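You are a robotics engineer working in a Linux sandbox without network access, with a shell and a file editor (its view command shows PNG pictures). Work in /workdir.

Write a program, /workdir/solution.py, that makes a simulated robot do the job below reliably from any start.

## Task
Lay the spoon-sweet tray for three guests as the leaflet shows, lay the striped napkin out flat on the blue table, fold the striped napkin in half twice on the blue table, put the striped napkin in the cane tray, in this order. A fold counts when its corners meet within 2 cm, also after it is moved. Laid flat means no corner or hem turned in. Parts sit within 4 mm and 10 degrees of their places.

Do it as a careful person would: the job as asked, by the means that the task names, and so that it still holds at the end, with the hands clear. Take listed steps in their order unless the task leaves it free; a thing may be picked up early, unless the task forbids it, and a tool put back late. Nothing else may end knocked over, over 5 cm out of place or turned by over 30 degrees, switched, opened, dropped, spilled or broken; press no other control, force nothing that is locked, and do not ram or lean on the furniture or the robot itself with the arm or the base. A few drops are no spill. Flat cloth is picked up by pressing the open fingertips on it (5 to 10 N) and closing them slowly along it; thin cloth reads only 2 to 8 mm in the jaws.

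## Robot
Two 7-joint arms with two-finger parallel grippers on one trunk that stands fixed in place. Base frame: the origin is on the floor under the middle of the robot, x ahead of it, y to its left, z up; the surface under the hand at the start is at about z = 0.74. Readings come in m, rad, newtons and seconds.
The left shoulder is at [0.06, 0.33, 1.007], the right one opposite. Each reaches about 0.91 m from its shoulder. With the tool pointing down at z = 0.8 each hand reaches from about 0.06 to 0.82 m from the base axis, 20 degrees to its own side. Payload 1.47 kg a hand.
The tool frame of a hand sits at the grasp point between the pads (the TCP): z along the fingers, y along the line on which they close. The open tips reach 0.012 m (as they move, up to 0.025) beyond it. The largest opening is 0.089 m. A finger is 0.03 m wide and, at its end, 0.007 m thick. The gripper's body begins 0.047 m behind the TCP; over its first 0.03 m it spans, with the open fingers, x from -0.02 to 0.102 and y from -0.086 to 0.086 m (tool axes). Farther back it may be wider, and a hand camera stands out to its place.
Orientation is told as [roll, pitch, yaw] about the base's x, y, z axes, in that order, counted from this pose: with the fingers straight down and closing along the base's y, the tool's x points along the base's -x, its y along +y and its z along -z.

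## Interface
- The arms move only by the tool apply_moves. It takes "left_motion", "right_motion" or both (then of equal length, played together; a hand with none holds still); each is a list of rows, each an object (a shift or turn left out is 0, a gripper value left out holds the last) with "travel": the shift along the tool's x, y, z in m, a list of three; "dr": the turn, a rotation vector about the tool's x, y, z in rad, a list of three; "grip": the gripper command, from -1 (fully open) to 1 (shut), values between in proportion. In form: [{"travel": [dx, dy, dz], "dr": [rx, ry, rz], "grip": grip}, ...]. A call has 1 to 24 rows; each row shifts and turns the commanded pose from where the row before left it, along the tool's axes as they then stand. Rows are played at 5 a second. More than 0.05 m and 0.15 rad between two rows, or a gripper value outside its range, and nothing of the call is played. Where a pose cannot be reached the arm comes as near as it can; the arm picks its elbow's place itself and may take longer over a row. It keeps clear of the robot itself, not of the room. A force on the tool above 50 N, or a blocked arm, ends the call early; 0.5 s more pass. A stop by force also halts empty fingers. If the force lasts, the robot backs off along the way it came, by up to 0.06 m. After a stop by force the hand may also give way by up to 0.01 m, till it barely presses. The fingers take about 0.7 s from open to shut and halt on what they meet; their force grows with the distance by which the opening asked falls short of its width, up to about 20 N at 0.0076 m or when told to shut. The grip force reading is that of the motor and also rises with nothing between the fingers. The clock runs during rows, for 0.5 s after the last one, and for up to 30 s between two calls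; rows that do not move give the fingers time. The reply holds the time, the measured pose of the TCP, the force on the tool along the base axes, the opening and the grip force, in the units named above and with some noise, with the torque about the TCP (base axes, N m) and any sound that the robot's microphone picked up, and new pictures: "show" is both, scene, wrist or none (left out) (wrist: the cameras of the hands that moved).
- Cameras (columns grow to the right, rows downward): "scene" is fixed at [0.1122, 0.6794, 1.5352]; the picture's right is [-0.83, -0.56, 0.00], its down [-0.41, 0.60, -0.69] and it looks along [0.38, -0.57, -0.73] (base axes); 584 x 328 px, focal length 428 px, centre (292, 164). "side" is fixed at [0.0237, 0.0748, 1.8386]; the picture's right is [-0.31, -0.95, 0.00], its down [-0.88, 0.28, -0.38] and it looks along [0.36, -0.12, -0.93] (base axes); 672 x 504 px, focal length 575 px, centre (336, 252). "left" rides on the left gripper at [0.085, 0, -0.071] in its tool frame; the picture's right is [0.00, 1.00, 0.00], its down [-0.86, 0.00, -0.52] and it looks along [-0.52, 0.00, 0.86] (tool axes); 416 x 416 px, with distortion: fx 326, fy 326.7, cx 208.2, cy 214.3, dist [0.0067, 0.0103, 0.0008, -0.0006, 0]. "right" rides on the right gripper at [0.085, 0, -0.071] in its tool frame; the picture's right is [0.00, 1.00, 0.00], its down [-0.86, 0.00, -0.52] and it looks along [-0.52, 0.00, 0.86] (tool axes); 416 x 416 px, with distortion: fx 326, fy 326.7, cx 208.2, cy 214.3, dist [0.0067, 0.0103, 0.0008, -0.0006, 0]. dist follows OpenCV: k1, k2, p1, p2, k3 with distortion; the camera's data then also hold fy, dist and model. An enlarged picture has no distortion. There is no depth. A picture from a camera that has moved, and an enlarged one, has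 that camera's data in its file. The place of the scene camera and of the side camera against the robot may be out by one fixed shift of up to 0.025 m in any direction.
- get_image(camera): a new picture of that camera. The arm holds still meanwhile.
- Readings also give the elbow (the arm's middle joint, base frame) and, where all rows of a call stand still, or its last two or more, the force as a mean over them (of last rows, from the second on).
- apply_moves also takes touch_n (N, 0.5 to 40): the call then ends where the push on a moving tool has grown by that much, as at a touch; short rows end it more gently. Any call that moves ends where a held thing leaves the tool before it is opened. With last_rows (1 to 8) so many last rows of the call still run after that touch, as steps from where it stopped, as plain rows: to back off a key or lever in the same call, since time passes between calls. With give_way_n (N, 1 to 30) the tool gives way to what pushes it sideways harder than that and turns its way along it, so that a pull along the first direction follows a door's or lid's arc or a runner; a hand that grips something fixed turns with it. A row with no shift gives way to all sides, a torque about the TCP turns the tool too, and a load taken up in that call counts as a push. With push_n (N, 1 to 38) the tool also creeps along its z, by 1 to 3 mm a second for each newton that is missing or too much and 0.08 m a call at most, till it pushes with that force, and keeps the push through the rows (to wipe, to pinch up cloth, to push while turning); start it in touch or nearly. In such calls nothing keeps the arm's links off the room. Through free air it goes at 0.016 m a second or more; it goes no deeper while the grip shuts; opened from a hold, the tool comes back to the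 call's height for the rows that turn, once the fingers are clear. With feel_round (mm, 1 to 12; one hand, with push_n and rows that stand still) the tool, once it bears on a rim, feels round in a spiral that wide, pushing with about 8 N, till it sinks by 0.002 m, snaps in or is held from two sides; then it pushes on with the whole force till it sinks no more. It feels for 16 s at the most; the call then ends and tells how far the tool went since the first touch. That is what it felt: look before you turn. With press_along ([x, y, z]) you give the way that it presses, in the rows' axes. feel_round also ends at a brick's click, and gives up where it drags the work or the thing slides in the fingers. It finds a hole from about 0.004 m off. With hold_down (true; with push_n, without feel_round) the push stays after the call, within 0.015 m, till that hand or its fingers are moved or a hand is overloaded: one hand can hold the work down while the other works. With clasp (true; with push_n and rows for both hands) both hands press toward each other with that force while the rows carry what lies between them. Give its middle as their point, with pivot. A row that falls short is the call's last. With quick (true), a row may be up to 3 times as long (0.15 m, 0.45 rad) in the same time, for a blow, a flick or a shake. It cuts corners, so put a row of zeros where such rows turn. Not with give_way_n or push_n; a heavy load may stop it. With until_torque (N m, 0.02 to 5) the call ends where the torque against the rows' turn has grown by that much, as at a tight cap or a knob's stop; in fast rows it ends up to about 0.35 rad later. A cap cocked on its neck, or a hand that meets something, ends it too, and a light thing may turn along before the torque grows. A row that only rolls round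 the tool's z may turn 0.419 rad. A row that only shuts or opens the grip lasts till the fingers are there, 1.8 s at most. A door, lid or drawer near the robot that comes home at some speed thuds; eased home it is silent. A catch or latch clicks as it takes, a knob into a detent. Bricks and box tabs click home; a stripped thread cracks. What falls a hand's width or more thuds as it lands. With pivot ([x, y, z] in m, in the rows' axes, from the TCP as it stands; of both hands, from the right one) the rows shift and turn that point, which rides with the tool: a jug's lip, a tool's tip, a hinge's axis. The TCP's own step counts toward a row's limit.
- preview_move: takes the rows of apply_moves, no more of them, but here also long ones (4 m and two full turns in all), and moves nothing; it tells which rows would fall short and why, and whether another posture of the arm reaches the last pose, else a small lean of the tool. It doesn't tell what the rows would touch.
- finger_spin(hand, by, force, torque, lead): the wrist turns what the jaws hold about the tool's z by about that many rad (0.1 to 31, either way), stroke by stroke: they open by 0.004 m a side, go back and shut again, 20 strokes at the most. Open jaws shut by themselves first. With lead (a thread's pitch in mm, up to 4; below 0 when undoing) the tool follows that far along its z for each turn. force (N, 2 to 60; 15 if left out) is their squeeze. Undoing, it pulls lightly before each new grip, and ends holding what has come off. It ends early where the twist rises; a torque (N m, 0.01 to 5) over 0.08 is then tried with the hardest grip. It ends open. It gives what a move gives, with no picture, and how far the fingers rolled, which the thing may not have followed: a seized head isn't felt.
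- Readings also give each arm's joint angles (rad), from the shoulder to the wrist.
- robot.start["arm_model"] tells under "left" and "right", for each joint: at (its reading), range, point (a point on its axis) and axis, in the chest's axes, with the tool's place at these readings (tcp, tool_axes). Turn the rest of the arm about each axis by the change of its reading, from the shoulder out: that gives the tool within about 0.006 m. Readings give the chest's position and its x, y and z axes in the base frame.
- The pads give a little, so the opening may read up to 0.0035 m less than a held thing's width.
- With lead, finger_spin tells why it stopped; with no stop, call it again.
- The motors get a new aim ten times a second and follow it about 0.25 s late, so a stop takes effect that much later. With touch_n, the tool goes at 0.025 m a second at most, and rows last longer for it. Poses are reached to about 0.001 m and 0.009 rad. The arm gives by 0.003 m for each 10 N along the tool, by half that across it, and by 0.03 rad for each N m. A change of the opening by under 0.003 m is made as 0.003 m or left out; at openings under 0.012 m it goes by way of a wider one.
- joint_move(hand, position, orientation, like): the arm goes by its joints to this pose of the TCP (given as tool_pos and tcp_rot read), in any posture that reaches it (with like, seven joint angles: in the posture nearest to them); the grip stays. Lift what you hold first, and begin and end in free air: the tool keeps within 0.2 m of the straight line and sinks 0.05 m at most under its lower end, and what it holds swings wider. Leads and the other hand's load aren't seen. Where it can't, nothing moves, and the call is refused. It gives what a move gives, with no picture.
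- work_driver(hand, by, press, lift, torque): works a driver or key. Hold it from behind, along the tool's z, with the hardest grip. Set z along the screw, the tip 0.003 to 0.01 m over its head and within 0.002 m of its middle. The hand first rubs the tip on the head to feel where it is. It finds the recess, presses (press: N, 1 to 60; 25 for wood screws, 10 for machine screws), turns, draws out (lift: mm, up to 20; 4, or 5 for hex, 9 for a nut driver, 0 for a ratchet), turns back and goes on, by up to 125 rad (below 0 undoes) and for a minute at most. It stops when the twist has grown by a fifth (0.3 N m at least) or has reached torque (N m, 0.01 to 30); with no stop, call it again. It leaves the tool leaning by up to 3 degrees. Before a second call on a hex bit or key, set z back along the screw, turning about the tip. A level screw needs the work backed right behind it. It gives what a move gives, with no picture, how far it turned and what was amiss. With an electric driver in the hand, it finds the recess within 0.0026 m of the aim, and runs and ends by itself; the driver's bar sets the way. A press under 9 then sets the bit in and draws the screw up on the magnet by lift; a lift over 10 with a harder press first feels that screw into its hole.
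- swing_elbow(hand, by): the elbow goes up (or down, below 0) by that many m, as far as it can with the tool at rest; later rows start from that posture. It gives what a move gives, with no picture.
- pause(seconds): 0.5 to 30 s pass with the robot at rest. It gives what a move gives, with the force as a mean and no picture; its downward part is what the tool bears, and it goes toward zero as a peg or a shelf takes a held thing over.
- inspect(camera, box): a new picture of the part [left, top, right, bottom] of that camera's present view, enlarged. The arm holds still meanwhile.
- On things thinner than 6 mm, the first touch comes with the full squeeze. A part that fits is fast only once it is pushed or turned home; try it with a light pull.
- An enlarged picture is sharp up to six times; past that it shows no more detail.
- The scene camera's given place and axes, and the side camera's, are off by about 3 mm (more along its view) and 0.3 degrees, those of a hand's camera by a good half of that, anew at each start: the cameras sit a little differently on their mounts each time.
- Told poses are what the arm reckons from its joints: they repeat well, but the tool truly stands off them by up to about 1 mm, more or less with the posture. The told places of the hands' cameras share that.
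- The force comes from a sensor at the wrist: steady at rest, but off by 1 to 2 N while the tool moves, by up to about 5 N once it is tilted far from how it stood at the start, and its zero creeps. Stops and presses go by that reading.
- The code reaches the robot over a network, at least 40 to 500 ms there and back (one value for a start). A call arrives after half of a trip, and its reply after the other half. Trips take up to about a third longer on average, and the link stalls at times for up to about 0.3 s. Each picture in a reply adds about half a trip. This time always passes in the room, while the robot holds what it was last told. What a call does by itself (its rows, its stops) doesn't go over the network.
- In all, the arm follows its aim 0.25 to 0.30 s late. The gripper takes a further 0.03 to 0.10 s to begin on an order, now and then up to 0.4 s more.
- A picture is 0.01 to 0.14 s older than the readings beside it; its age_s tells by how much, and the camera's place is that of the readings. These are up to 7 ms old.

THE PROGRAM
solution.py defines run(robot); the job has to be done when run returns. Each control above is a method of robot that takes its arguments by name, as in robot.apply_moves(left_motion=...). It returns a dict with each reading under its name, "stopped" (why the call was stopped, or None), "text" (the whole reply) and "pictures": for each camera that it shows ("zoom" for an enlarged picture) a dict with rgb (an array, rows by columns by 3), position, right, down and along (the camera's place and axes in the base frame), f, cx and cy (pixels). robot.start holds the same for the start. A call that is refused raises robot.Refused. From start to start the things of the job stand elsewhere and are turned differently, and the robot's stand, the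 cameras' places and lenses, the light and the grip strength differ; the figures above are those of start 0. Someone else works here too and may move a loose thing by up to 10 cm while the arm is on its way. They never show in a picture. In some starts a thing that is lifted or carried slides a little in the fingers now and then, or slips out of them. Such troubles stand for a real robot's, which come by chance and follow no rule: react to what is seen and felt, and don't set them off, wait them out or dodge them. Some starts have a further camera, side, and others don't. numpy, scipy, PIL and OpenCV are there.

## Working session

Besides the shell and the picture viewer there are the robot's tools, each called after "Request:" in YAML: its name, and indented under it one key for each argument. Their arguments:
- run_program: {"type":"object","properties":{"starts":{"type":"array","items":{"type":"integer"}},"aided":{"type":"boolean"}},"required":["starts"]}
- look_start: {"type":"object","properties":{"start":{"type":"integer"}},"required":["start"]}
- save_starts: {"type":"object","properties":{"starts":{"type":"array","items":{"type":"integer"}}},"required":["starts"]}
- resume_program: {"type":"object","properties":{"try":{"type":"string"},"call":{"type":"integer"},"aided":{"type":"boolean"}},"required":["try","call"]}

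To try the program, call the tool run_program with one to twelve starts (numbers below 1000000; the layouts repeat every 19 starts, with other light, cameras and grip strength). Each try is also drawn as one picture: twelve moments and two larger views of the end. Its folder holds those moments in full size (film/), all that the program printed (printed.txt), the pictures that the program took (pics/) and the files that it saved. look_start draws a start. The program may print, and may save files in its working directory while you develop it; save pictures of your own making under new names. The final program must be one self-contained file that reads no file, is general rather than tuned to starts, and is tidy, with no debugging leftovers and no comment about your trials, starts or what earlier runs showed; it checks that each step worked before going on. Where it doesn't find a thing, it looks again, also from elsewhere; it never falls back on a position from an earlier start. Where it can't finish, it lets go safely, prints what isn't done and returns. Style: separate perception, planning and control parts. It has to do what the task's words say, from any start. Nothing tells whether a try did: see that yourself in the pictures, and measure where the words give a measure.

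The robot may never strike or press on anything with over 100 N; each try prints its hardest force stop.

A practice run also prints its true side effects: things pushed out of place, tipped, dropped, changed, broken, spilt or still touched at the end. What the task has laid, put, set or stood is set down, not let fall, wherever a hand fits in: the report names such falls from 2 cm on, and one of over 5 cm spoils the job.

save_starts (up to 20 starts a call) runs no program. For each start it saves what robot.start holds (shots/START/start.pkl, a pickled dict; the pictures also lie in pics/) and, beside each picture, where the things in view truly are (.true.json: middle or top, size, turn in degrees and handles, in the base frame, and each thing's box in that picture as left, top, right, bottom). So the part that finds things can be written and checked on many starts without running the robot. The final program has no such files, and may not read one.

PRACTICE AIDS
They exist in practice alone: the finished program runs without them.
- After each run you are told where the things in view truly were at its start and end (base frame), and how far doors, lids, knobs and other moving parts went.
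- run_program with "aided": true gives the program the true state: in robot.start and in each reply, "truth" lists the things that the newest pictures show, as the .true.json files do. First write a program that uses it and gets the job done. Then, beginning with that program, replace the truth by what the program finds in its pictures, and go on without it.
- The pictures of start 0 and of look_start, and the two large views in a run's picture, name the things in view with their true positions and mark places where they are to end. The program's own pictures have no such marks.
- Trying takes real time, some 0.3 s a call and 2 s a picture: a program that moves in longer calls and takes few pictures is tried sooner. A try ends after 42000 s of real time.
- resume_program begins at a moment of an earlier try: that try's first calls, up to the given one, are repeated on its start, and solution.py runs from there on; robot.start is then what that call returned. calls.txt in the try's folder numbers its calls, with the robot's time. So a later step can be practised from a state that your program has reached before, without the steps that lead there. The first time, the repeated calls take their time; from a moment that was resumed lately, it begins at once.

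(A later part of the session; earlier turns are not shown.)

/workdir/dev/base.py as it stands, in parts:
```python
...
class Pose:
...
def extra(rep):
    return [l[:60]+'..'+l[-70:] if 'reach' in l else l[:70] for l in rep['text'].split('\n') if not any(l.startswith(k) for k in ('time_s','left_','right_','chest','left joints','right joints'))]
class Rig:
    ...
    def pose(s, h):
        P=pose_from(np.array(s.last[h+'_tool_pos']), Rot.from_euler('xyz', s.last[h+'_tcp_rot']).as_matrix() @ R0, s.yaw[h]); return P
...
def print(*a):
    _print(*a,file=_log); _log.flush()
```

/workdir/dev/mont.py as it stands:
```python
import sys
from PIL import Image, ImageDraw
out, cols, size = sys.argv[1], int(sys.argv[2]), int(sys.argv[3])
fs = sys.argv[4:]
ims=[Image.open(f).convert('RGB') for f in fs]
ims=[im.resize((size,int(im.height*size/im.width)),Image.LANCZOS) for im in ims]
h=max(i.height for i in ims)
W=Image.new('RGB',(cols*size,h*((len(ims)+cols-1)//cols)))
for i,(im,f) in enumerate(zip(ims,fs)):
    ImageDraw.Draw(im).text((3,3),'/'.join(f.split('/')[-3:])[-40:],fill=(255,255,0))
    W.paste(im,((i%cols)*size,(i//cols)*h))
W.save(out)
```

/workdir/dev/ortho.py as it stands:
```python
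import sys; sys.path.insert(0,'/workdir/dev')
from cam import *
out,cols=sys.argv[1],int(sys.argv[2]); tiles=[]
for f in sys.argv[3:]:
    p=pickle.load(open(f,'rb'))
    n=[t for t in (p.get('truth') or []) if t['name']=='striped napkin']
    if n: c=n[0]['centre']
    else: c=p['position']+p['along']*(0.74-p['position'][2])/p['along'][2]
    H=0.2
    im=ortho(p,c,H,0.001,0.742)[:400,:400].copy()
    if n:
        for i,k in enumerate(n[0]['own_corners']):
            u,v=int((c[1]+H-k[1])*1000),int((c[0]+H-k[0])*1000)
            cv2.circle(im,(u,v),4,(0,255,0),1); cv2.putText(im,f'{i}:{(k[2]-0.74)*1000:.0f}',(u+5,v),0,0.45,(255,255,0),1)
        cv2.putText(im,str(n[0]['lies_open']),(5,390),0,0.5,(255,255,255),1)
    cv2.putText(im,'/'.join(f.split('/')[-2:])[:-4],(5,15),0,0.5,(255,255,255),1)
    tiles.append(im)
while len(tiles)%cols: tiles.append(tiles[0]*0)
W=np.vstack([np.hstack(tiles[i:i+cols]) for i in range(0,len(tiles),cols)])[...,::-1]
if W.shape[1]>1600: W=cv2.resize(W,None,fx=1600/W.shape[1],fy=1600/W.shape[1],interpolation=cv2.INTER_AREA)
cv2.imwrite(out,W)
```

Request:
run_program:
  starts: [3,22,41,60]
  aided: true

```text
start 3: the program ran to its end; ended at 131 s after 73 calls; force stops 3, the hardest at 73 N; side effects: none; picture: runs/008_start3/film.png
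truly, at the start (base frame, m): serving tray middle [0.547, 0.307, 0.761], turned 179.0 degrees; guest glass middle [0.61, 0.615, 0.778], turned 96.0 degrees; sweet dish middle [0.35, 0.436, 0.756], turned -75.0 degrees; sweet fork middle [0.354, 0.165, 0.8], turned -87.0 degrees; guest glass middle [0.472, 0.483, 0.778], turned -132.0 degrees; sweet dish middle [0.442, 0.066, 0.756], turned 164.0 degrees; sweet fork middle [0.355, 0.141, 0.8], turned -87.0 degrees; guest glass middle [0.466, 0.592, 0.778], turned 16.0 degrees; sweet dish middle [0.344, 0.267, 0.756], turned 86.0 degrees; sweet fork middle [0.362, 0.117, 0.8], turned -87.0 degrees; fig sweet jar middle [0.541, 0.13, 0.774], turned 20.0 degrees; striped napkin middle [0.555, -0.143, 0.757], its own corners [[0.453, -0.093, 0.741], [0.492, -0.126, 0.74], [0.652, -0.169, 0.741], [0.611, -0.056, 0.744]], 31% lying open; blue table top [0.655, 0.05, 0.74], turned 90.0 degrees; cane tray top [0.518, -0.403, 0.745], turned 58.0 degrees; fork block middle [0.358, 0.141, 0.757], turned -87.0 degrees
truly, at the end (base frame, m): serving tray middle [0.547, 0.307, 0.761], turned 179.0 degrees; guest glass middle [0.61, 0.615, 0.778], turned 96.0 degrees; sweet dish middle [0.35, 0.436, 0.756], turned -75.0 degrees; sweet fork middle [0.354, 0.165, 0.8], turned -87.0 degrees; guest glass middle [0.472, 0.483, 0.778], turned -132.0 degrees; sweet dish middle [0.442, 0.066, 0.756], turned 164.0 degrees; sweet fork middle [0.355, 0.141, 0.8], turned -87.0 degrees; guest glass middle [0.466, 0.592, 0.778], turned 16.0 degrees; sweet dish middle [0.344, 0.267, 0.756], turned 86.0 degrees; sweet fork middle [0.362, 0.117, 0.8], turned -87.0 degrees; fig sweet jar middle [0.541, 0.13, 0.774], turned 20.0 degrees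; striped napkin middle [0.633, -0.092, 0.75], its own corners [[0.688, -0.062, 0.742], [0.627, -0.166, 0.763], [0.533, -0.139, 0.741], [0.579, -0.101, 0.755]], 29% lying open; blue table top [0.655, 0.05, 0.74], turned 90.0 degrees; cane tray top [0.508, -0.411, 0.745], turned 57.0 degrees; fork block middle [0.358, 0.141, 0.757], turned -87.0 degrees; leaflet middle [0.847, 0.203, 0.873], turned -81.0 degrees

start 22: the program ran to its end; ended at 126 s after 83 calls; force stops 0; side effects: none; picture: runs/008_start22/film.png
truly, at the start (base frame, m): serving tray middle [0.547, 0.307, 0.761], turned 179.0 degrees; guest glass middle [0.61, 0.615, 0.778], turned 96.0 degrees; sweet dish middle [0.35, 0.436, 0.756], turned -75.0 degrees; sweet fork middle [0.354, 0.165, 0.8], turned -87.0 degrees; guest glass middle [0.472, 0.483, 0.778], turned -132.0 degrees; sweet dish middle [0.442, 0.066, 0.756], turned 164.0 degrees; sweet fork middle [0.355, 0.141, 0.8], turned -87.0 degrees; guest glass middle [0.466, 0.592, 0.778], turned 16.0 degrees; sweet dish middle [0.344, 0.267, 0.756], turned 86.0 degrees; sweet fork middle [0.362, 0.117, 0.8], turned -87.0 degrees; fig sweet jar middle [0.541, 0.13, 0.774], turned 20.0 degrees; striped napkin middle [0.555, -0.143, 0.757], its own corners [[0.453, -0.093, 0.741], [0.492, -0.126, 0.74], [0.652, -0.169, 0.741], [0.611, -0.056, 0.744]], 31% lying open; blue table top [0.655, 0.05, 0.74], turned 90.0 degrees; cane tray top [0.518, -0.403, 0.745], turned 58.0 degrees; fork block middle [0.358, 0.141, 0.757], turned -87.0 degrees; leaflet middle [0.847, 0.203, 0.873], turned -81.0 degrees
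truly, at the end (base frame, m): serving tray middle [0.547, 0.307, 0.761], turned 179.0 degrees; guest glass middle [0.61, 0.615, 0.778], turned 96.0 degrees; sweet dish middle [0.35, 0.436, 0.756], turned -75.0 degrees; sweet fork middle [0.354, 0.165, 0.8], turned -87.0 degrees; guest glass middle [0.472, 0.483, 0.778], turned -132.0 degrees; sweet dish middle [0.442, 0.066, 0.756], turned 164.0 degrees; sweet fork middle [0.355, 0.141, 0.8], turned -87.0 degrees; guest glass middle [0.466, 0.592, 0.778], turned 16.0 degrees; sweet dish middle [0.344, 0.267, 0.756], turned 86.0 degrees; sweet fork middle [0.362, 0.117, 0.8], turned -87.0 degrees; fig sweet jar middle [0.541, 0.13, 0.774], turned 20.0 degrees; striped napkin middle [0.552, -0.219, 0.75], its own corners [[0.712, -0.252, 0.741], [0.463, -0.243, 0.75], [0.566, -0.173, 0.741], [0.468, -0.256, 0.752]], 25% lying open; blue table top [0.655, 0.05, 0.74], turned 90.0 degrees; cane tray top [0.518, -0.403, 0.745], turned 58.0 degrees; fork block middle [0.358, 0.141, 0.757], turned -87.0 degrees; cane tray middle [0.518, -0.403, 0.751], turned -122.0 degrees

start 41: the program ran to its end; ended at 127 s after 81 calls; force stops 1, the hardest at 58 N; side effects: none; picture: runs/008_start41/film.png
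truly, at the start (base frame, m): serving tray middle [0.547, 0.307, 0.761], turned 179.0 degrees; guest glass middle [0.61, 0.615, 0.778], turned 96.0 degrees; sweet dish middle [0.35, 0.436, 0.756], turned -75.0 degrees; sweet fork middle [0.354, 0.165, 0.8], turned -87.0 degrees; guest glass middle [0.472, 0.483, 0.778], turned -132.0 degrees; sweet dish middle [0.442, 0.066, 0.756], turned 164.0 degrees; sweet fork middle [0.355, 0.141, 0.8], turned -87.0 degrees; guest glass middle [0.466, 0.592, 0.778], turned 16.0 degrees; sweet dish middle [0.344, 0.267, 0.756], turned 86.0 degrees; sweet fork middle [0.362, 0.117, 0.8], turned -87.0 degrees; fig sweet jar middle [0.541, 0.13, 0.774], turned 20.0 degrees; striped napkin middle [0.555, -0.143, 0.757], its own corners [[0.453, -0.093, 0.741], [0.492, -0.126, 0.74], [0.652, -0.169, 0.741], [0.611, -0.056, 0.744]], 31% lying open; blue table top [0.655, 0.05, 0.74], turned 90.0 degrees; cane tray top [0.518, -0.403, 0.745], turned 58.0 degrees; fork block middle [0.358, 0.141, 0.757], turned -87.0 degrees; leaflet middle [0.847, 0.203, 0.873], turned -81.0 degrees
truly, at the end (base frame, m): serving tray middle [0.547, 0.307, 0.761], turned 179.0 degrees; guest glass middle [0.61, 0.615, 0.778], turned 96.0 degrees; sweet dish middle [0.35, 0.436, 0.756], turned -75.0 degrees; sweet fork middle [0.354, 0.165, 0.8], turned -87.0 degrees; guest glass middle [0.472, 0.483, 0.778], turned -132.0 degrees; sweet dish middle [0.442, 0.066, 0.756], turned 164.0 degrees; sweet fork middle [0.355, 0.141, 0.8], turned -87.0 degrees; guest glass middle [0.466, 0.592, 0.778], turned 16.0 degrees; sweet dish middle [0.344, 0.267, 0.756], turned 86.0 degrees; sweet fork middle [0.362, 0.117, 0.8], turned -87.0 degrees; fig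 sweet jar middle [0.541, 0.13, 0.774], turned 20.0 degrees; striped napkin middle [0.524, -0.219, 0.748], its own corners [[0.415, -0.302, 0.741], [0.566, -0.11, 0.744], [0.547, -0.229, 0.741], [0.39, -0.26, 0.744]], 37% lying open; blue table top [0.655, 0.05, 0.74], turned 90.0 degrees; cane tray top [0.518, -0.402, 0.745], turned 58.0 degrees; fork block middle [0.358, 0.141, 0.757], turned -87.0 degrees; cane tray middle [0.518, -0.402, 0.751], turned -122.0 degrees

start 60: the program ran to its end; ended at 157 s after 73 calls; force stops 0; side effects: none; picture: runs/008_start60/film.png
truly, at the start (base frame, m): serving tray middle [0.547, 0.307, 0.761], turned 179.0 degrees; guest glass middle [0.61, 0.615, 0.778], turned 96.0 degrees; sweet dish middle [0.35, 0.436, 0.756], turned -75.0 degrees; sweet fork middle [0.354, 0.165, 0.8], turned -87.0 degrees; guest glass middle [0.472, 0.483, 0.778], turned -132.0 degrees; sweet dish middle [0.442, 0.066, 0.756], turned 164.0 degrees; sweet fork middle [0.355, 0.141, 0.8], turned -87.0 degrees; guest glass middle [0.466, 0.592, 0.778], turned 16.0 degrees; sweet dish middle [0.344, 0.267, 0.756], turned 86.0 degrees; sweet fork middle [0.362, 0.117, 0.8], turned -87.0 degrees; fig sweet jar middle [0.541, 0.13, 0.774], turned 20.0 degrees; striped napkin middle [0.555, -0.143, 0.757], its own corners [[0.453, -0.093, 0.741], [0.492, -0.126, 0.74], [0.652, -0.169, 0.741], [0.611, -0.056, 0.744]], 31% lying open; blue table top [0.655, 0.05, 0.74], turned 90.0 degrees; cane tray top [0.518, -0.403, 0.745], turned 58.0 degrees; fork block middle [0.358, 0.141, 0.757], turned -87.0 degrees; cane tray middle [0.518, -0.403, 0.751], turned -122.0 degrees
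truly, at the end (base frame, m): serving tray middle [0.547, 0.307, 0.761], turned 179.0 degrees; guest glass middle [0.61, 0.615, 0.778], turned 96.0 degrees; sweet dish middle [0.35, 0.436, 0.756], turned -75.0 degrees; sweet fork middle [0.354, 0.165, 0.8], turned -87.0 degrees; guest glass middle [0.472, 0.483, 0.778], turned -132.0 degrees; sweet dish middle [0.442, 0.067, 0.756], turned 164.0 degrees; sweet fork middle [0.355, 0.141, 0.8], turned -87.0 degrees; guest glass middle [0.466, 0.592, 0.778], turned 16.0 degrees; sweet dish middle [0.344, 0.267, 0.756], turned 86.0 degrees; sweet fork middle [0.362, 0.117, 0.8], turned -87.0 degrees; fig sweet jar middle [0.541, 0.13, 0.774], turned 20.0 degrees; striped napkin middle [0.518, 0.002, 0.751], its own corners [[0.546, -0.041, 0.746], [0.442, 0.059, 0.781], [0.684, 0.028, 0.764], [0.471, 0.031, 0.741]], 28% lying open; blue table top [0.655, 0.05, 0.74], turned 90.0 degrees; cane tray top [0.518, -0.403, 0.745], turned 58.0 degrees; fork block middle [0.358, 0.141, 0.757], turned -87.0 degrees; cane tray middle [0.518, -0.403, 0.751], turned -122.0 degrees
```

```bash
cd /workdir/runs; rm ../v/a.png; ls -d *; D=$(ls -d *start60 | tail -1 | cut -c1-3); grep -E "reach|lear|held" $D*/log.txt | cut -c1-30,80-250| head -20; for s in 3 22 41 60; do tail -1 ${D}_start$s/log.txt; done; python3 ../dev/ortho.py ../v/a.png 4 ${D}_start{3,22,41,60}/a_top.pkl ${D}_start{3,22,41,60}/b_top.pkl ${D}_start{3,22,41,60}/f_top.pkl
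```

```text
002_start0
003_start9
004_start17
004_start18
004_start3
004_start9
005_start17
005_start3
005_start9
006_start15
006_start17
006_start3
006_start9
008_start22
008_start3
008_start41
008_start60
008_start22/log.txt:t=15.8 rea0.004 0.002]) [0.2, 0.0, -0.2] 0.0405 0.1 ['left hand out of reach, approached as far as the arm can: ro..t 7 at its end (1 is at the shoulder); short by 0.006 m and 0.017
008_start22/log.txt:t=16.6 rea 0.004 -0.   ]) [0.3, 0.1, 0.1] 0.0405 0.1 ['left hand out of reach, approached as far as the arm can: ro..t 7 at its end (1 is at the shoulder); short by 0.033 m and 0.03
008_start22/log.txt:t=17.9 rea-0.    -0.007]) [0.3, 0.3, 0.2] 0.0405 0.1 ['left hand out of reach, approached as far as the arm can: ro..nt 7 at its end (1 is at the shoulder); short by 0.01 m and 0.01
008_start22/log.txt:t=54.5 rea06 0.004]) [-0.1, -0.1, 0.4] 0.0447 0.1 ['left hand out of reach, approached as far as the arm can: ro..t 7 at its end (1 is at the shoulder); short by 0.024 m and 0.017 r
008_start22/log.txt:t=55.3 rea05 0.002]) [0.1, 0.3, 0.0] 0.0395 0.1 ['left hand out of reach, approached as far as the arm can: ro..nt 7 at its end (1 is at the shoulder); short by 0.04 m and 0.035 rad
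008_start22/log.txt:t=55.3 rea,[0.005 0.002]) [0.0, 0.4, 0.2] 0.0405 0.1 ['left hand out of reach, approached as far as the arm can: ro..nt 7 at its end (1 is at the shoulder); short by 0.04 m and 0.03
008_start22/log.txt:t=56.2 rea05 0.002]) [0.1, 0.2, 0.1] 0.0395 0.1 ['left hand out of reach, approached as far as the arm can: ro..t 7 at its end (1 is at the shoulder); short by 0.037 m and 0.035 rad
008_start22/log.txt:t=56.2 rea,[ 0.003 -0.   ]) [0.2, 0.2, 0.3] 0.0405 0.1 ['left hand out of reach, approached as far as the arm can: ro..t 7 at its end (1 is at the shoulder); short by 0.037 m and 0.
008_start22/log.txt:t=57.1 rea05 0.002]) [0.1, 0.3, 0.1] 0.0395 0.1 ['left hand out of reach, approached as far as the arm can: ro..oint 7 at its end (1 is at the shoulder); short by 0.01 m and 0.0 rad
008_start22/log.txt:t=58.1 rea05 0.002]) [0.0, 0.1, 0.2] 0.0395 0.1 ['left hand out of reach, approached as far as the arm can: ro..oint 7 at its end (1 is at the shoulder); short by 0.01 m and 0.0 rad
008_start22/log.txt:t=63.9 rea05 0.002]) [0.4, 0.0, -0.1] 0.0295 0.1 ['left hand out of reach, approached as far as the arm can: ro..nt 2, 7 at its end (1 is at the shoulder); short by 0.0 m and 0.0 ra
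008_start22/log.txt:t=63.9 rea,[ 0.003 -0.   ]) [0.0, -0.5, 6.1] 0.0293 1.3 ['left hand out of reach, approached as far as the arm can: ro..nt 2, 7 at its end (1 is at the shoulder); short by 0.0 m and
008_start22/log.txt:t=63.9 rea05 0.002]) [0.4, 0.0, -0.1] 0.0295 0.1 ['left hand out of reach, approached as far as the arm can: ro..nt 2, 7 at its end (1 is at the shoulder); short by 0.0 m and 0.0 ra
008_start22/log.txt:t=63.9 rea,[ 0.003 -0.   ]) [0.0, -0.5, 6.1] 0.0293 1.3 ['left hand out of reach, approached as far as the arm can: ro..nt 2, 7 at its end (1 is at the shoulder); short by 0.0 m and
008_start22/log.txt:t=65.0 rea05 0.002]) [0.2, 0.1, -0.1] 0.0255 0.1 ['left hand out of reach, approached as far as the arm can: ro..nt 2, 7 at its end (1 is at the shoulder); short by 0.0 m and 0.0 ra
008_start22/log.txt:t=65.0 rea,[0.007 0.002]) [0.7, 0.2, 4.3] 0.0245 1.2 ['left hand out of reach, approached as far as the arm can: ro..nt 2, 7 at its end (1 is at the shoulder); short by 0.0 m and 0.
008_start22/log.txt:t=65.0 rea05 0.002]) [0.2, 0.1, -0.1] 0.0255 0.1 ['left hand out of reach, approached as far as the arm can: ro..nt 2, 7 at its end (1 is at the shoulder); short by 0.0 m and 0.0 ra
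008_start22/log.txt:t=65.0 rea,[0.007 0.002]) [0.7, 0.2, 4.3] 0.0245 1.2 ['left hand out of reach, approached as far as the arm can: ro..nt 2, 7 at its end (1 is at the shoulder); short by 0.0 m and 0.
008_start22/log.txt:t=66.1 rea01 0.005]) [0.8, 0.1, 0.0] 0.0227 0.1 ['left hand out of reach, approached as far as the arm can: ro..nt 2, 7 at its end (1 is at the shoulder); short by 0.0 m and 0.0 rad
008_start22/log.txt:t=66.1 rea,[ 0.003 -0.003]) [-0.5, -0.8, 6.3] 0.0213 1.8 ['left hand out of reach, approached as far as the arm can: ro..nt 2, 7 at its end (1 is at the shoulder); short by 0.0 m an
NAP 130.5 [[0.688, -0.062, 0.742], [0.627, -0.166, 0.763], [0.533, -0.139, 0.741], [0.579, -0.101, 0.755]] 0.29 0.774 {}
NAP 125.8 [[0.712, -0.252, 0.741], [0.463, -0.243, 0.75], [0.566, -0.173, 0.741], [0.468, -0.256, 0.752]] 0.25 0.773 {}
NAP 126.7 [[0.415, -0.302, 0.741], [0.566, -0.11, 0.744], [0.547, -0.229, 0.741], [0.39, -0.26, 0.744]] 0.37 0.772 {}
NAP 156.5 [[0.546, -0.041, 0.746], [0.442, 0.059, 0.781], [0.684, 0.028, 0.764], [0.471, 0.031, 0.741]] 0.28 0.781 {}
```

View /workdir/v/a.png

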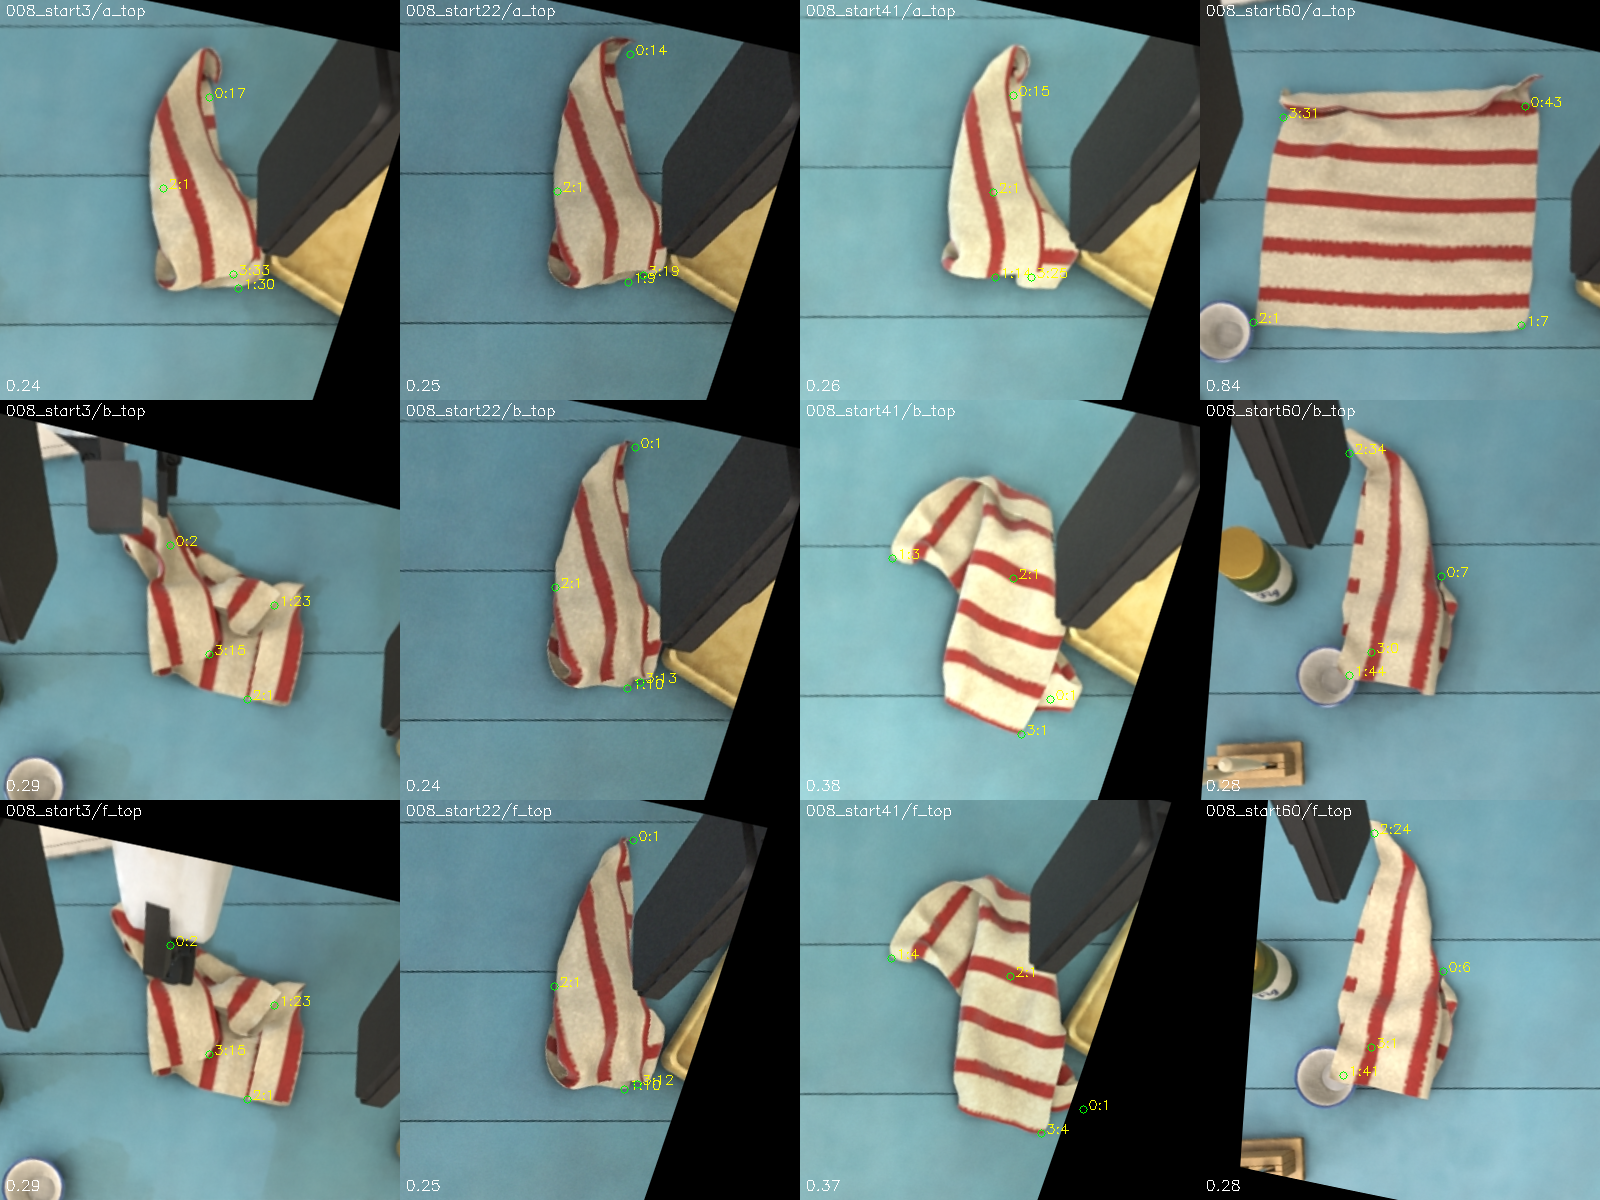

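```bash
cd /workdir/runs; for s in 3 22 41; do head -8 008_start$s/log.txt | grep -v variant| cut -c1-190; done;  grep -A14 "^NAP 5[0-9]" 008_start60/log.txt | tail -14| cut -c1-170
```

```text
t=5.6 real=8 right Pose([ 0.4594 -0.0955  0.7644],-0.457,[-0.004  0.002]) [0.2, -0.1, 0.8] 0.0398 0.2 ['stopped in row 2 (right hand): the force on the tool changed by as muc']
t=8.0 real=19 right Pose([ 0.4585 -0.0955  0.7646],-0.456,[0. 0.]) [-1.7, -1.1, 5.4] 0.002 25.9 []
NAP 12.4 [[0.418, -0.249, 0.774], [0.456, -0.136, 0.746], [0.652, -0.169, 0.741], [0.514, -0.053, 0.744]] 0.41 0.811 {}
t=16.6 real=75 left Pose([ 0.5148 -0.057   0.7647],0.002,[-0.002 -0.002]) [-0.3, 0.1, 0.7] 0.0402 0.6 ['stopped in row 3 (left hand): the force on the tool changed by as much']
t=24.4 real=127 left Pose([ 0.5157 -0.0571  0.7649],-0.004,[ 0.008 -0.   ]) [-0.4, 1.1, 5.0] 0.0 3.3 []
t=26.6 real=141 left Pose([ 0.5157 -0.0571  0.7649],-0.004,[ 0.008 -0.   ]) [-0.4, 1.1, 5.2] 0.0 3.1 []
t=28.8 real=156 left Pose([ 0.5157 -0.0571  0.7649],-0.004,[ 0.008 -0.   ]) [-0.5, 0.6, 5.2] 0.0 3.6 []
t=5.7 real=7 right Pose([ 0.4582 -0.0962  0.764 ],-0.453,[-0.005 -0.001]) [0.3, 0.3, 0.9] 0.04 0.1 ['stopped in row 2 (right hand): the force on the tool changed by as muc']
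t=9.4 real=23 right Pose([ 0.4586 -0.0959  0.7644],-0.454,[0.001 0.002]) [-0.3, 0.2, 4.8] 0.002 25.1 []
NAP 13.9 [[0.417, -0.249, 0.775], [0.456, -0.141, 0.741], [0.652, -0.169, 0.741], [0.515, -0.055, 0.743]] 0.41 0.812 {}
t=15.8 real=64 left Pose([ 0.4927 -0.0406  0.8342],-0.068,[0.004 0.002]) [0.2, 0.0, -0.2] 0.0405 0.1 ['left hand out of reach, approached as far as the arm can: ro..t 7 at its end (1 is at t
t=16.6 real=70 left Pose([ 0.4927 -0.0409  0.8336],-0.068,[ 0.004 -0.   ]) [0.3, 0.1, 0.1] 0.0405 0.1 ['left hand out of reach, approached as far as the arm can: ro..t 7 at its end (1 is at 
t=17.9 real=77 left Pose([ 0.4956 -0.0415  0.8246],-0.068,[-0.    -0.007]) [0.3, 0.3, 0.2] 0.0405 0.1 ['left hand out of reach, approached as far as the arm can: ro..nt 7 at its end (1 is at
t=20.4 real=91 left Pose([ 0.4956 -0.0416  0.8054],-0.075,[-0.003 -0.007]) [0.6, 0.0, 0.2] 0.0 18.7 []
t=6.3 real=8 right Pose([ 0.4589 -0.0955  0.7638],-0.456,[0. 0.]) [-0.2, 0.0, 0.2] 0.04 0.0 ['stopped in row 3 (right hand): the force on the tool changed by as muc']
t=9.0 real=20 right Pose([ 0.4591 -0.0952  0.7643],-0.457,[0.003 0.001]) [0.3, 0.1, 4.5] 0.002 27.8 []
NAP 13.5 [[0.418, -0.249, 0.775], [0.456, -0.141, 0.741], [0.652, -0.169, 0.741], [0.514, -0.055, 0.743]] 0.41 0.812 {}
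t=15.4 real=61 left Pose([ 0.4919 -0.0411  0.8353],-0.072,[ 0.003 -0.002]) [0.3, -0.2, 0.7] 0.0396 0.1 ['left hand out of reach, approached as far as the arm can: ro..t 7 at its end (1 is at
t=16.3 real=67 left Pose([ 0.4923 -0.0419  0.8338],-0.072,[ 0.003 -0.004]) [0.6, 0.4, 0.6] 0.0396 0.1 ['left hand out of reach, approached as far as the arm can: ro..t 7 at its end (1 is at 
t=17.6 real=75 left Pose([ 0.4928 -0.0437  0.8249],-0.080,[ 0.003 -0.005]) [0.3, 0.2, 0.6] 0.0396 0.0 ['left hand out of reach, approached as far as the arm can: ro..nt 7 at its end (1 is at
t=20.9 real=94 left Pose([ 0.4928 -0.0442  0.8032],-0.082,[ 0.002 -0.003]) [0.4, 0.2, 0.4] 0.0 22.6 []
```

```bash
cd /workdir; cat dev/base.py > solution.py; cat >> solution.py <<'EOF'
def run(robot):
    g = Rig(robot)
    def st(h,tag=''):
        r=g.last; print(tag,h[0],r['time_s'],g.pose(h),r[h+'_joint angles'],r[h+'_elbow'],[x[-70:] for x in extra(r)])
    def go(h,*P): g.go(h,*P); st(h)
    go('right',Pose([0.42,-0.25,0.85],-0.2))
    go('left',Pose([0.35,0.25,1.0],0.2))
    go('left',Pose([0.42,0.02,0.95],-0.3))
    go('left',Pose([0.515,-0.059,0.85],0.0))
    go('left',Pose([0.515,-0.059,0.85],0.5))
    go('right',Pose([0.35,-0.4,1.0],-0.8))
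    go('left',Pose([0.515,-0.059,0.85],0.0))
    go('left',Pose([0.515,-0.059,0.85],1.57))
    go('left',Pose([0.515,-0.059,0.85],3.14))
    go('left',Pose([0.515,-0.059,0.85],4.7))
    go('left',Pose([0.4,0.55,0.9],3.14))
    go('left',Pose([0.24,0.45,0.9],3.14))
    go('left',Pose([0.2,0.15,0.9],3.14))
    go('left',Pose([0.25,-0.05,0.9],1.57))
    go('left',Pose([0.65,0.3,0.9],1.57))
    go('left',Pose([0.45,0.3,0.95],0.5))
    g.last=robot.swing_elbow(hand='left',by=-0.05); st('left','swing')
    go('left',Pose([0.45,0.1,0.95],0.5))
    g.last=robot.swing_elbow(hand='left',by=0.1); st('left','swing')
    go('left',Pose([0.45,0.3,0.95],0.5))
    s=robot.start
    g.last=robot.joint_move(hand='left',position=s['left_tool_pos'],orientation=s['left_tcp_rot'],like=s['left_joint angles']); st('left','jm'); print(s['left_joint angles'])
    g.last=robot.joint_move(hand='left',position=[0.45,0.3,1.0],orientation=[0,0,-1.5],like=[0,0,0,1.5,0,1.5,1.6]); st('left','jm')
    r=robot.preview_move(left_motion=[{'travel':[-0.5,0,0]}]); print(r)
    r=robot.preview_move(left_motion=[{'travel':[0.05,0,0]}]); print(r)
    go('right',Pose([0.25,-0.15,0.9],-1.57))
    go('right',Pose([0.6,-0.5,0.9],-1.57))
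    go('right',Pose([0.6,-0.5,0.9],-4.5))
    go('right',Pose([0.55,-0.1,0.9],-4.5))
EOF
```

```text
(no output)
```

Request:
run_program:
  starts: [22]

```text
start 22: the program ran to its end; ended at 65 s after 28 calls; force stops 0; side effects: none; picture: runs/009_start22/film.png
truly, at the start (base frame, m): serving tray middle [0.547, 0.307, 0.761], turned 179.0 degrees; guest glass middle [0.61, 0.615, 0.778], turned 96.0 degrees; sweet dish middle [0.35, 0.436, 0.756], turned -75.0 degrees; sweet fork middle [0.354, 0.165, 0.8], turned -87.0 degrees; guest glass middle [0.472, 0.483, 0.778], turned -132.0 degrees; sweet dish middle [0.442, 0.066, 0.756], turned 164.0 degrees; sweet fork middle [0.355, 0.141, 0.8], turned -87.0 degrees; guest glass middle [0.466, 0.592, 0.778], turned 16.0 degrees; sweet dish middle [0.344, 0.267, 0.756], turned 86.0 degrees; sweet fork middle [0.362, 0.117, 0.8], turned -87.0 degrees; fig sweet jar middle [0.541, 0.13, 0.774], turned 20.0 degrees; striped napkin middle [0.555, -0.143, 0.757], its own corners [[0.453, -0.093, 0.741], [0.492, -0.126, 0.74], [0.652, -0.169, 0.741], [0.611, -0.056, 0.744]], 31% lying open; blue table top [0.655, 0.05, 0.74], turned 90.0 degrees; cane tray top [0.518, -0.403, 0.745], turned 58.0 degrees; fork block middle [0.358, 0.141, 0.757], turned -87.0 degrees; leaflet middle [0.847, 0.203, 0.873], turned -81.0 degrees
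truly, at the end (base frame, m): serving tray middle [0.547, 0.307, 0.761], turned 179.0 degrees; guest glass middle [0.61, 0.615, 0.778], turned 96.0 degrees; sweet dish middle [0.35, 0.436, 0.756], turned -75.0 degrees; sweet fork middle [0.354, 0.165, 0.8], turned -87.0 degrees; guest glass middle [0.472, 0.483, 0.778], turned -132.0 degrees; sweet dish middle [0.442, 0.066, 0.756], turned 164.0 degrees; sweet fork middle [0.355, 0.141, 0.8], turned -87.0 degrees; guest glass middle [0.466, 0.592, 0.778], turned 16.0 degrees; sweet dish middle [0.344, 0.267, 0.756], turned 86.0 degrees; sweet fork middle [0.362, 0.117, 0.8], turned -87.0 degrees; fig sweet jar middle [0.541, 0.13, 0.774], turned 20.0 degrees; striped napkin middle [0.555, -0.143, 0.757], its own corners [[0.453, -0.093, 0.741], [0.492, -0.126, 0.74], [0.652, -0.169, 0.741], [0.611, -0.056, 0.744]], 31% lying open; blue table top [0.655, 0.05, 0.74], turned 90.0 degrees; cane tray top [0.518, -0.403, 0.745], turned 58.0 degrees; fork block middle [0.358, 0.141, 0.757], turned -87.0 degrees; cane tray middle [0.518, -0.403, 0.751], turned -122.0 degrees
```

```bash
cd /workdir/runs; grep -v "^t=" 009*/log.txt | sed 's/Pose//; s/  */ /g' | cut -c1-330
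```

```text
 r 2.1 ([ 0.4196 -0.2506 0.8496],-0.201,[0. 0.]) [0.314, -0.147, -0.098, 2.573, -0.021, 0.714, -2.709] [0.0702, -0.332, 1.304] []
 l 4.1 ([0.3498 0.2501 0.9996],0.196,[-0. 0.002]) [-0.813, -0.951, 0.775, 2.445, 0.604, 1.497, 2.991] [-0.062, 0.1471, 1.2081] []
 l 6.2 ([0.4207 0.0195 0.9508],-0.297,[0.002 0.001]) [-1.089, -0.881, 1.422, 1.979, 0.88, 1.419, 2.918] [0.0042, 0.1099, 1.199] []
 l 7.7 ([ 0.4925 -0.0397 0.8729],-0.072,[-0.002 -0.004]) [-1.496, -1.576, 1.281, 1.655, 1.553, 1.862, 3.06] [0.0881, 0.0341, 1.0212] ['nt 7 at its end (1 is at the shoulder); short by 0.037 m and 0.07 rad)']
 l 8.6 ([ 0.4923 -0.0398 0.8732],-0.072,[-0.002 -0.005]) [-1.494, -1.574, 1.281, 1.656, 1.555, 1.862, 3.06] [0.0881, 0.0341, 1.0212] ['t 7 at its end (1 is at the shoulder); short by 0.008 m and 0.122 rad)']
 r 10.7 ([ 0.3502 -0.4001 1.0009],-0.803,[0.001 0.001]) [0.035, -0.637, -0.218, 2.492, -0.133, 1.278, -2.443] [-0.073, -0.3461, 1.273] []
 l 11.6 ([ 0.4924 -0.0398 0.8732],-0.072,[-0.002 -0.005]) [-1.494, -1.574, 1.281, 1.656, 1.553, 1.861, 3.06] [0.0881, 0.0341, 1.0212] ['nt 7 at its end (1 is at the shoulder); short by 0.038 m and 0.07 rad)']
 l 12.5 ([ 0.4924 -0.0398 0.8732],-0.072,[-0.002 -0.005]) [-1.494, -1.574, 1.281, 1.656, 1.553, 1.861, 3.06] [0.0881, 0.0341, 1.0212] ['nt 7 at its end (1 is at the shoulder); short by 0.003 m and 0.14 rad)']
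 l 13.4 ([ 0.4924 -0.0398 0.8732],6.211,[-0.002 -0.005]) [-1.494, -1.574, 1.281, 1.656, 1.553, 1.861, 3.06] [0.0881, 0.0341, 1.0212] ['nt 7 at its end (1 is at the shoulder); short by 0.002 m and 0.14 rad)']
 l 16.3 ([ 0.5151 -0.0589 0.8497],4.698,[-0.002 0.003]) [-1.573, -1.588, 1.323, 1.529, 1.597, 1.82, 1.604] [0.1111, 0.0369, 1.0149] []
 l 20.3 ([0.3978 0.5498 0.8997],3.142,[0.002 0. ]) [-2.244, -1.279, 1.271, 2.285, 1.157, 1.597, -1.438] [0.2719, 0.145, 1.106] []
 l 22.0 ([0.2408 0.4492 0.8997],3.142,[0.007 0.004]) [-1.733, -1.56, 0.908, 2.847, 0.934, 1.735, -1.499] [0.1478, 0.048, 1.0419] []
 l 25.1 ([0.1988 0.1506 0.9018],3.141,[-0.003 0. ]) [-0.375, -1.648, 0.944, 2.794, 0.997, 1.85, -0.084] [-0.198, 0.182, 1.0152] []
 l 28.2 ([ 0.2495 -0.0511 0.9015],1.562,[-0.005 0. ]) [-0.532, -0.925, 1.384, 2.231, 0.948, 1.321, -1.18] [-0.111, 0.17, 1.1909] []
 l 32.4 ([0.648 0.3021 0.8999],1.574,[-0.002 -0.007]) [-2.255, -0.827, 1.958, 1.576, 0.796, 1.29, -1.988] [0.2419, 0.183, 1.191] []
 l 35.5 ([0.4498 0.3002 0.9475],0.502,[0.008 0.001]) [-1.061, -0.503, 1.023, 2.335, 0.473, 1.124, -2.951] [0.0419, 0.2059, 1.277] []
swing l 36.6 ([0.4501 0.3006 0.9477],0.504,[0.007 0.002]) [-1.19, -0.616, 1.107, 2.321, 0.592, 1.189, -3.049] [0.0481, 0.1731, 1.2599] ['n: ro..left hand out of reach, approached as far as the arm can: row 1']
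 l 38.4 ([0.4502 0.1003 0.9498],0.499,[-0.005 0.003]) [-1.072, -0.51, 1.429, 2.1, 0.546, 1.185, -2.532] [0.04, 0.1851, 1.2659] []
swing l 39.6 ([0.4499 0.1002 0.9495],0.498,[-0.005 0.001]) [-0.953, -0.257, 1.405, 2.122, 0.288, 1.086, -2.337] [0.0639, 0.246, 1.293] ['n: ro..left hand out of reach, approached as far as the arm can: row 1']
 l 41.3 ([0.4501 0.3007 0.9511],0.497,[-0.004 -0.002]) [-0.86, -0.379, 0.859, 2.33, 0.323, 1.091, -2.838] [0.0402, 0.2459, 1.2922] []
jm l 48.6 ([0.494 0.3874 0.9889],0.003,[0. 0.]) [-0.86, -0.157, 0.689, 2.108, 0.108, 1.157, 2.925] [0.081, 0.3041, 1.3031] []
[-0.867, -0.159, 0.696, 2.108, 0.11, 1.157, 2.92]
jm l 50.9 ([0.45 0.3 1. ],-1.497,[-0.004 0.002]) [-0.094, -0.284, 0.154, 2.234, 0.045, 1.192, 1.682] [0.0281, 0.3189, 1.3031] []
{'stopped': None, 'text': 'every row is in reach', 'every row is in reach': '', 'pictures': {}}
{'stopped': None, 'text': 'every row is in reach', 'every row is in reach': '', 'pictures': {}}
 r 53.6 ([ 0.25 -0.1502 0.8995],-1.567,[-0.004 -0. ]) [0.206, -0.778, 0.541, 2.808, 0.424, 1.079, -1.175] [-0.1159, -0.3389, 1.2469] []
 r 56.8 ([ 0.5996 -0.5016 0.9024],-1.574,[-0. -0.002]) [-0.358, 0.379, 0.059, 1.737, -0.028, 1.028, -1.857] [0.208, -0.382, 1.2598] []
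 r 61.7 ([ 0.5995 -0.4994 0.9 ],-4.501,[ 0.005 -0.004]) [0.002, 0.396, -0.353, 1.747, 0.155, 1.019, 0.953] [0.2182, -0.348, 1.2581] []
 r 64.5 ([ 0.5487 -0.1005 0.9025],-4.499,[0.001 0. ]) [0.525, 0.293, -0.094, 1.861, 0.033, 0.988, 1.773] [0.179, -0.2671, 1.2721] []
```

```bash
cd /workdir/runs; grep -v reach 008_start60/log.txt | sed -n '1,26p' | sed 's/Pose//; s/  */ /g' | cut -c1-120; awk '{printf "%s:%s%s ",$1,$2,substr($4,1,1)}' 008_start60/calls.txt | cut -c1-420; python3 ../dev/mont.py ../v/a.png 4 350 008_start60/{ahangL,ahangR,adownL,adownR,b_pinchL,b_pinchR,bhangL,bhangR}.png
```

```text
variant 3
t=5.2 real=7 right ([ 0.4585 -0.0955 0.7642],-0.459,[-0.001 0.003]) [-0.3, 0.1, 0.6] 0.0399 0.1 ['stopped in row 2 (righ
t=13.6 real=47 right ([ 0.4586 -0.0958 0.7646],-0.459,[0. 0.]) [-1.5, -1.0, 5.5] 0.002 28.0 []
NAP 18.0 [[0.417, -0.25, 0.774], [0.456, -0.14, 0.741], [0.652, -0.169, 0.741], [0.513, -0.054, 0.744]] 0.41 0.812 {}
t=22.0 real=98 left ([ 0.5119 -0.0577 0.7657],-0.003,[0. 0.003]) [0.3, 0.0, 0.3] 0.0403 0.1 ['stopped in row 2 (left han
t=25.7 real=120 left ([ 0.5135 -0.0587 0.7659],0.002,[ 0.007 -0.002]) [0.8, -0.5, 5.2] 0.0017 28.1 []
t=29.9 real=145 left ([0.4002 0.0206 1.0475],0.002,[0.003 0. ]) [0.2, -1.8, -0.3] 0.0017 27.9 []
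t=29.9 real=145 right ([ 0.3989 -0.2009 1.0498],-0.199,[-0.007 -0.001]) [-0.1, 1.6, -0.4] 0.002 27.7 []
NAP 29.9 [[0.394, -0.2, 1.025], [0.417, -0.229, 0.801], [0.416, 0.028, 0.784], [0.405, 0.021, 1.024]] 0.14 1.055 {}
NAP 33.8 [[0.64, -0.2, 0.745], [0.45, -0.225, 0.747], [0.45, 0.042, 0.741], [0.649, 0.023, 0.741]] 0.81 0.775 {}
NAP 42.4 [[0.67, -0.229, 0.783], [0.451, -0.225, 0.747], [0.454, 0.043, 0.741], [0.659, 0.013, 0.771]] 0.84 0.783 {}
t=59.7 real=209 left ([0.4674 0.0292 0.7656],2.342,[ 0.003 -0.003]) [0.6, -0.4, 0.2] 0.0399 0.1 ['stopped in row 2 (left
t=60.9 real=214 right ([ 0.4653 -0.2114 0.7656],-5.508,[-0. -0.003]) [-0.3, 0.1, 0.4] 0.0403 0.2 ['stopped in row 2 (rig
t=65.0 real=235 left ([0.4683 0.027 0.7657],2.339,[ 0.003 -0.006]) [-1.0, -1.5, 6.2] 0.002 27.8 []
t=65.0 real=235 right ([ 0.466 -0.2106 0.7657],-5.508,[ 0.005 -0.002]) [-0.1, 0.4, 4.4] 0.0 23.3 []
NAP 65.0 [[0.664, -0.237, 0.783], [0.448, -0.224, 0.75], [0.456, 0.039, 0.744], [0.694, 0.007, 0.761]] 0.78 0.783 {}
t=76.9 real=286 left ([0.3988 0.0493 1.046 ],2.340,[ 0.002 -0.002]) [0.4, -0.3, -0.2] 0.002 28.1 []
t=76.9 real=286 right ([ 0.4005 -0.2305 1.0474],-5.509,[0. 0.]) [-0.1, 0.1, -0.2] 0.0 23.4 []
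NAP 76.9 [[0.475, -0.067, 0.779], [0.422, 0.105, 0.802], [0.387, 0.061, 1.024], [0.476, 0.071, 0.81]] 0.12 1.031 {}
NAP 80.8 [[0.546, -0.041, 0.746], [0.447, 0.051, 0.783], [0.634, 0.061, 0.748], [0.47, 0.03, 0.74]] 0.26 0.783 {}
NAP 82.3 [[0.544, -0.039, 0.749], [0.446, 0.052, 0.784], [0.63, 0.055, 0.749], [0.47, 0.03, 0.74]] 0.27 0.784 {}
NAP 97.1 [[0.545, -0.04, 0.747], [0.446, 0.052, 0.784], [0.668, 0.052, 0.774], [0.47, 0.03, 0.74]] 0.28 0.784 {}
t=114.7 real=357 left ([0.466 0.0207 0.8228],3.072,[ 0.141 -0.015]) [0.4, 0.2, 0.0] 0.0399 0.0 ['stops so far: 1', 'stop
t=116.0 real=359 right ([ 0.5591 -0.0314 0.793 ],-4.755,[-0.092 -0.005]) [1.2, -0.5, -0.7] 0.0399 0.0 ['stops so far: 1'
t=137.8 real=485 left ([0.4682 0.0186 0.7946],3.078,[ 0.158 -0.021]) [-5.3, 1.4, 3.9] 0.0 21.2 ['stops so far: 1']
t=137.8 real=485 right ([ 0.5591 -0.0323 0.7664],-4.759,[-0.096 -0.008]) [4.2, -2.1, 4.6] 0.0 20.6 ['stops so far: 1']
1:1.2a 2:3.0a 3:3.9a 4:5.2a 5:13.6a 6:15.8a 7:18.0a 8:18.1g 9:19.8a 10:20.8a 11:22.0a 12:25.7a 13:28.2a 14:29.1a 15:29.9a 16:30.0g 17:30.2g 18:33.8a 19:33.9g 20:34.1g 21:35.6a 22:39.6a 23:42.4a 24:42.5g 25:48.0a 26:52.0a 27:56.6a 28:57.6a 29:58.5a 30:59.7a 31:60.9a 32:65.0a 33:65.1g 34:65.2g 35:68.5a 36:69.5a 37:70.3a 38:71.9a 39:72.7a 40:73.5a 41:74.4a 42:75.2a 43:76.0a 44:76.9a 45:77.0g 46:77.1g 47:80.8a 48:80.9g 4
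```

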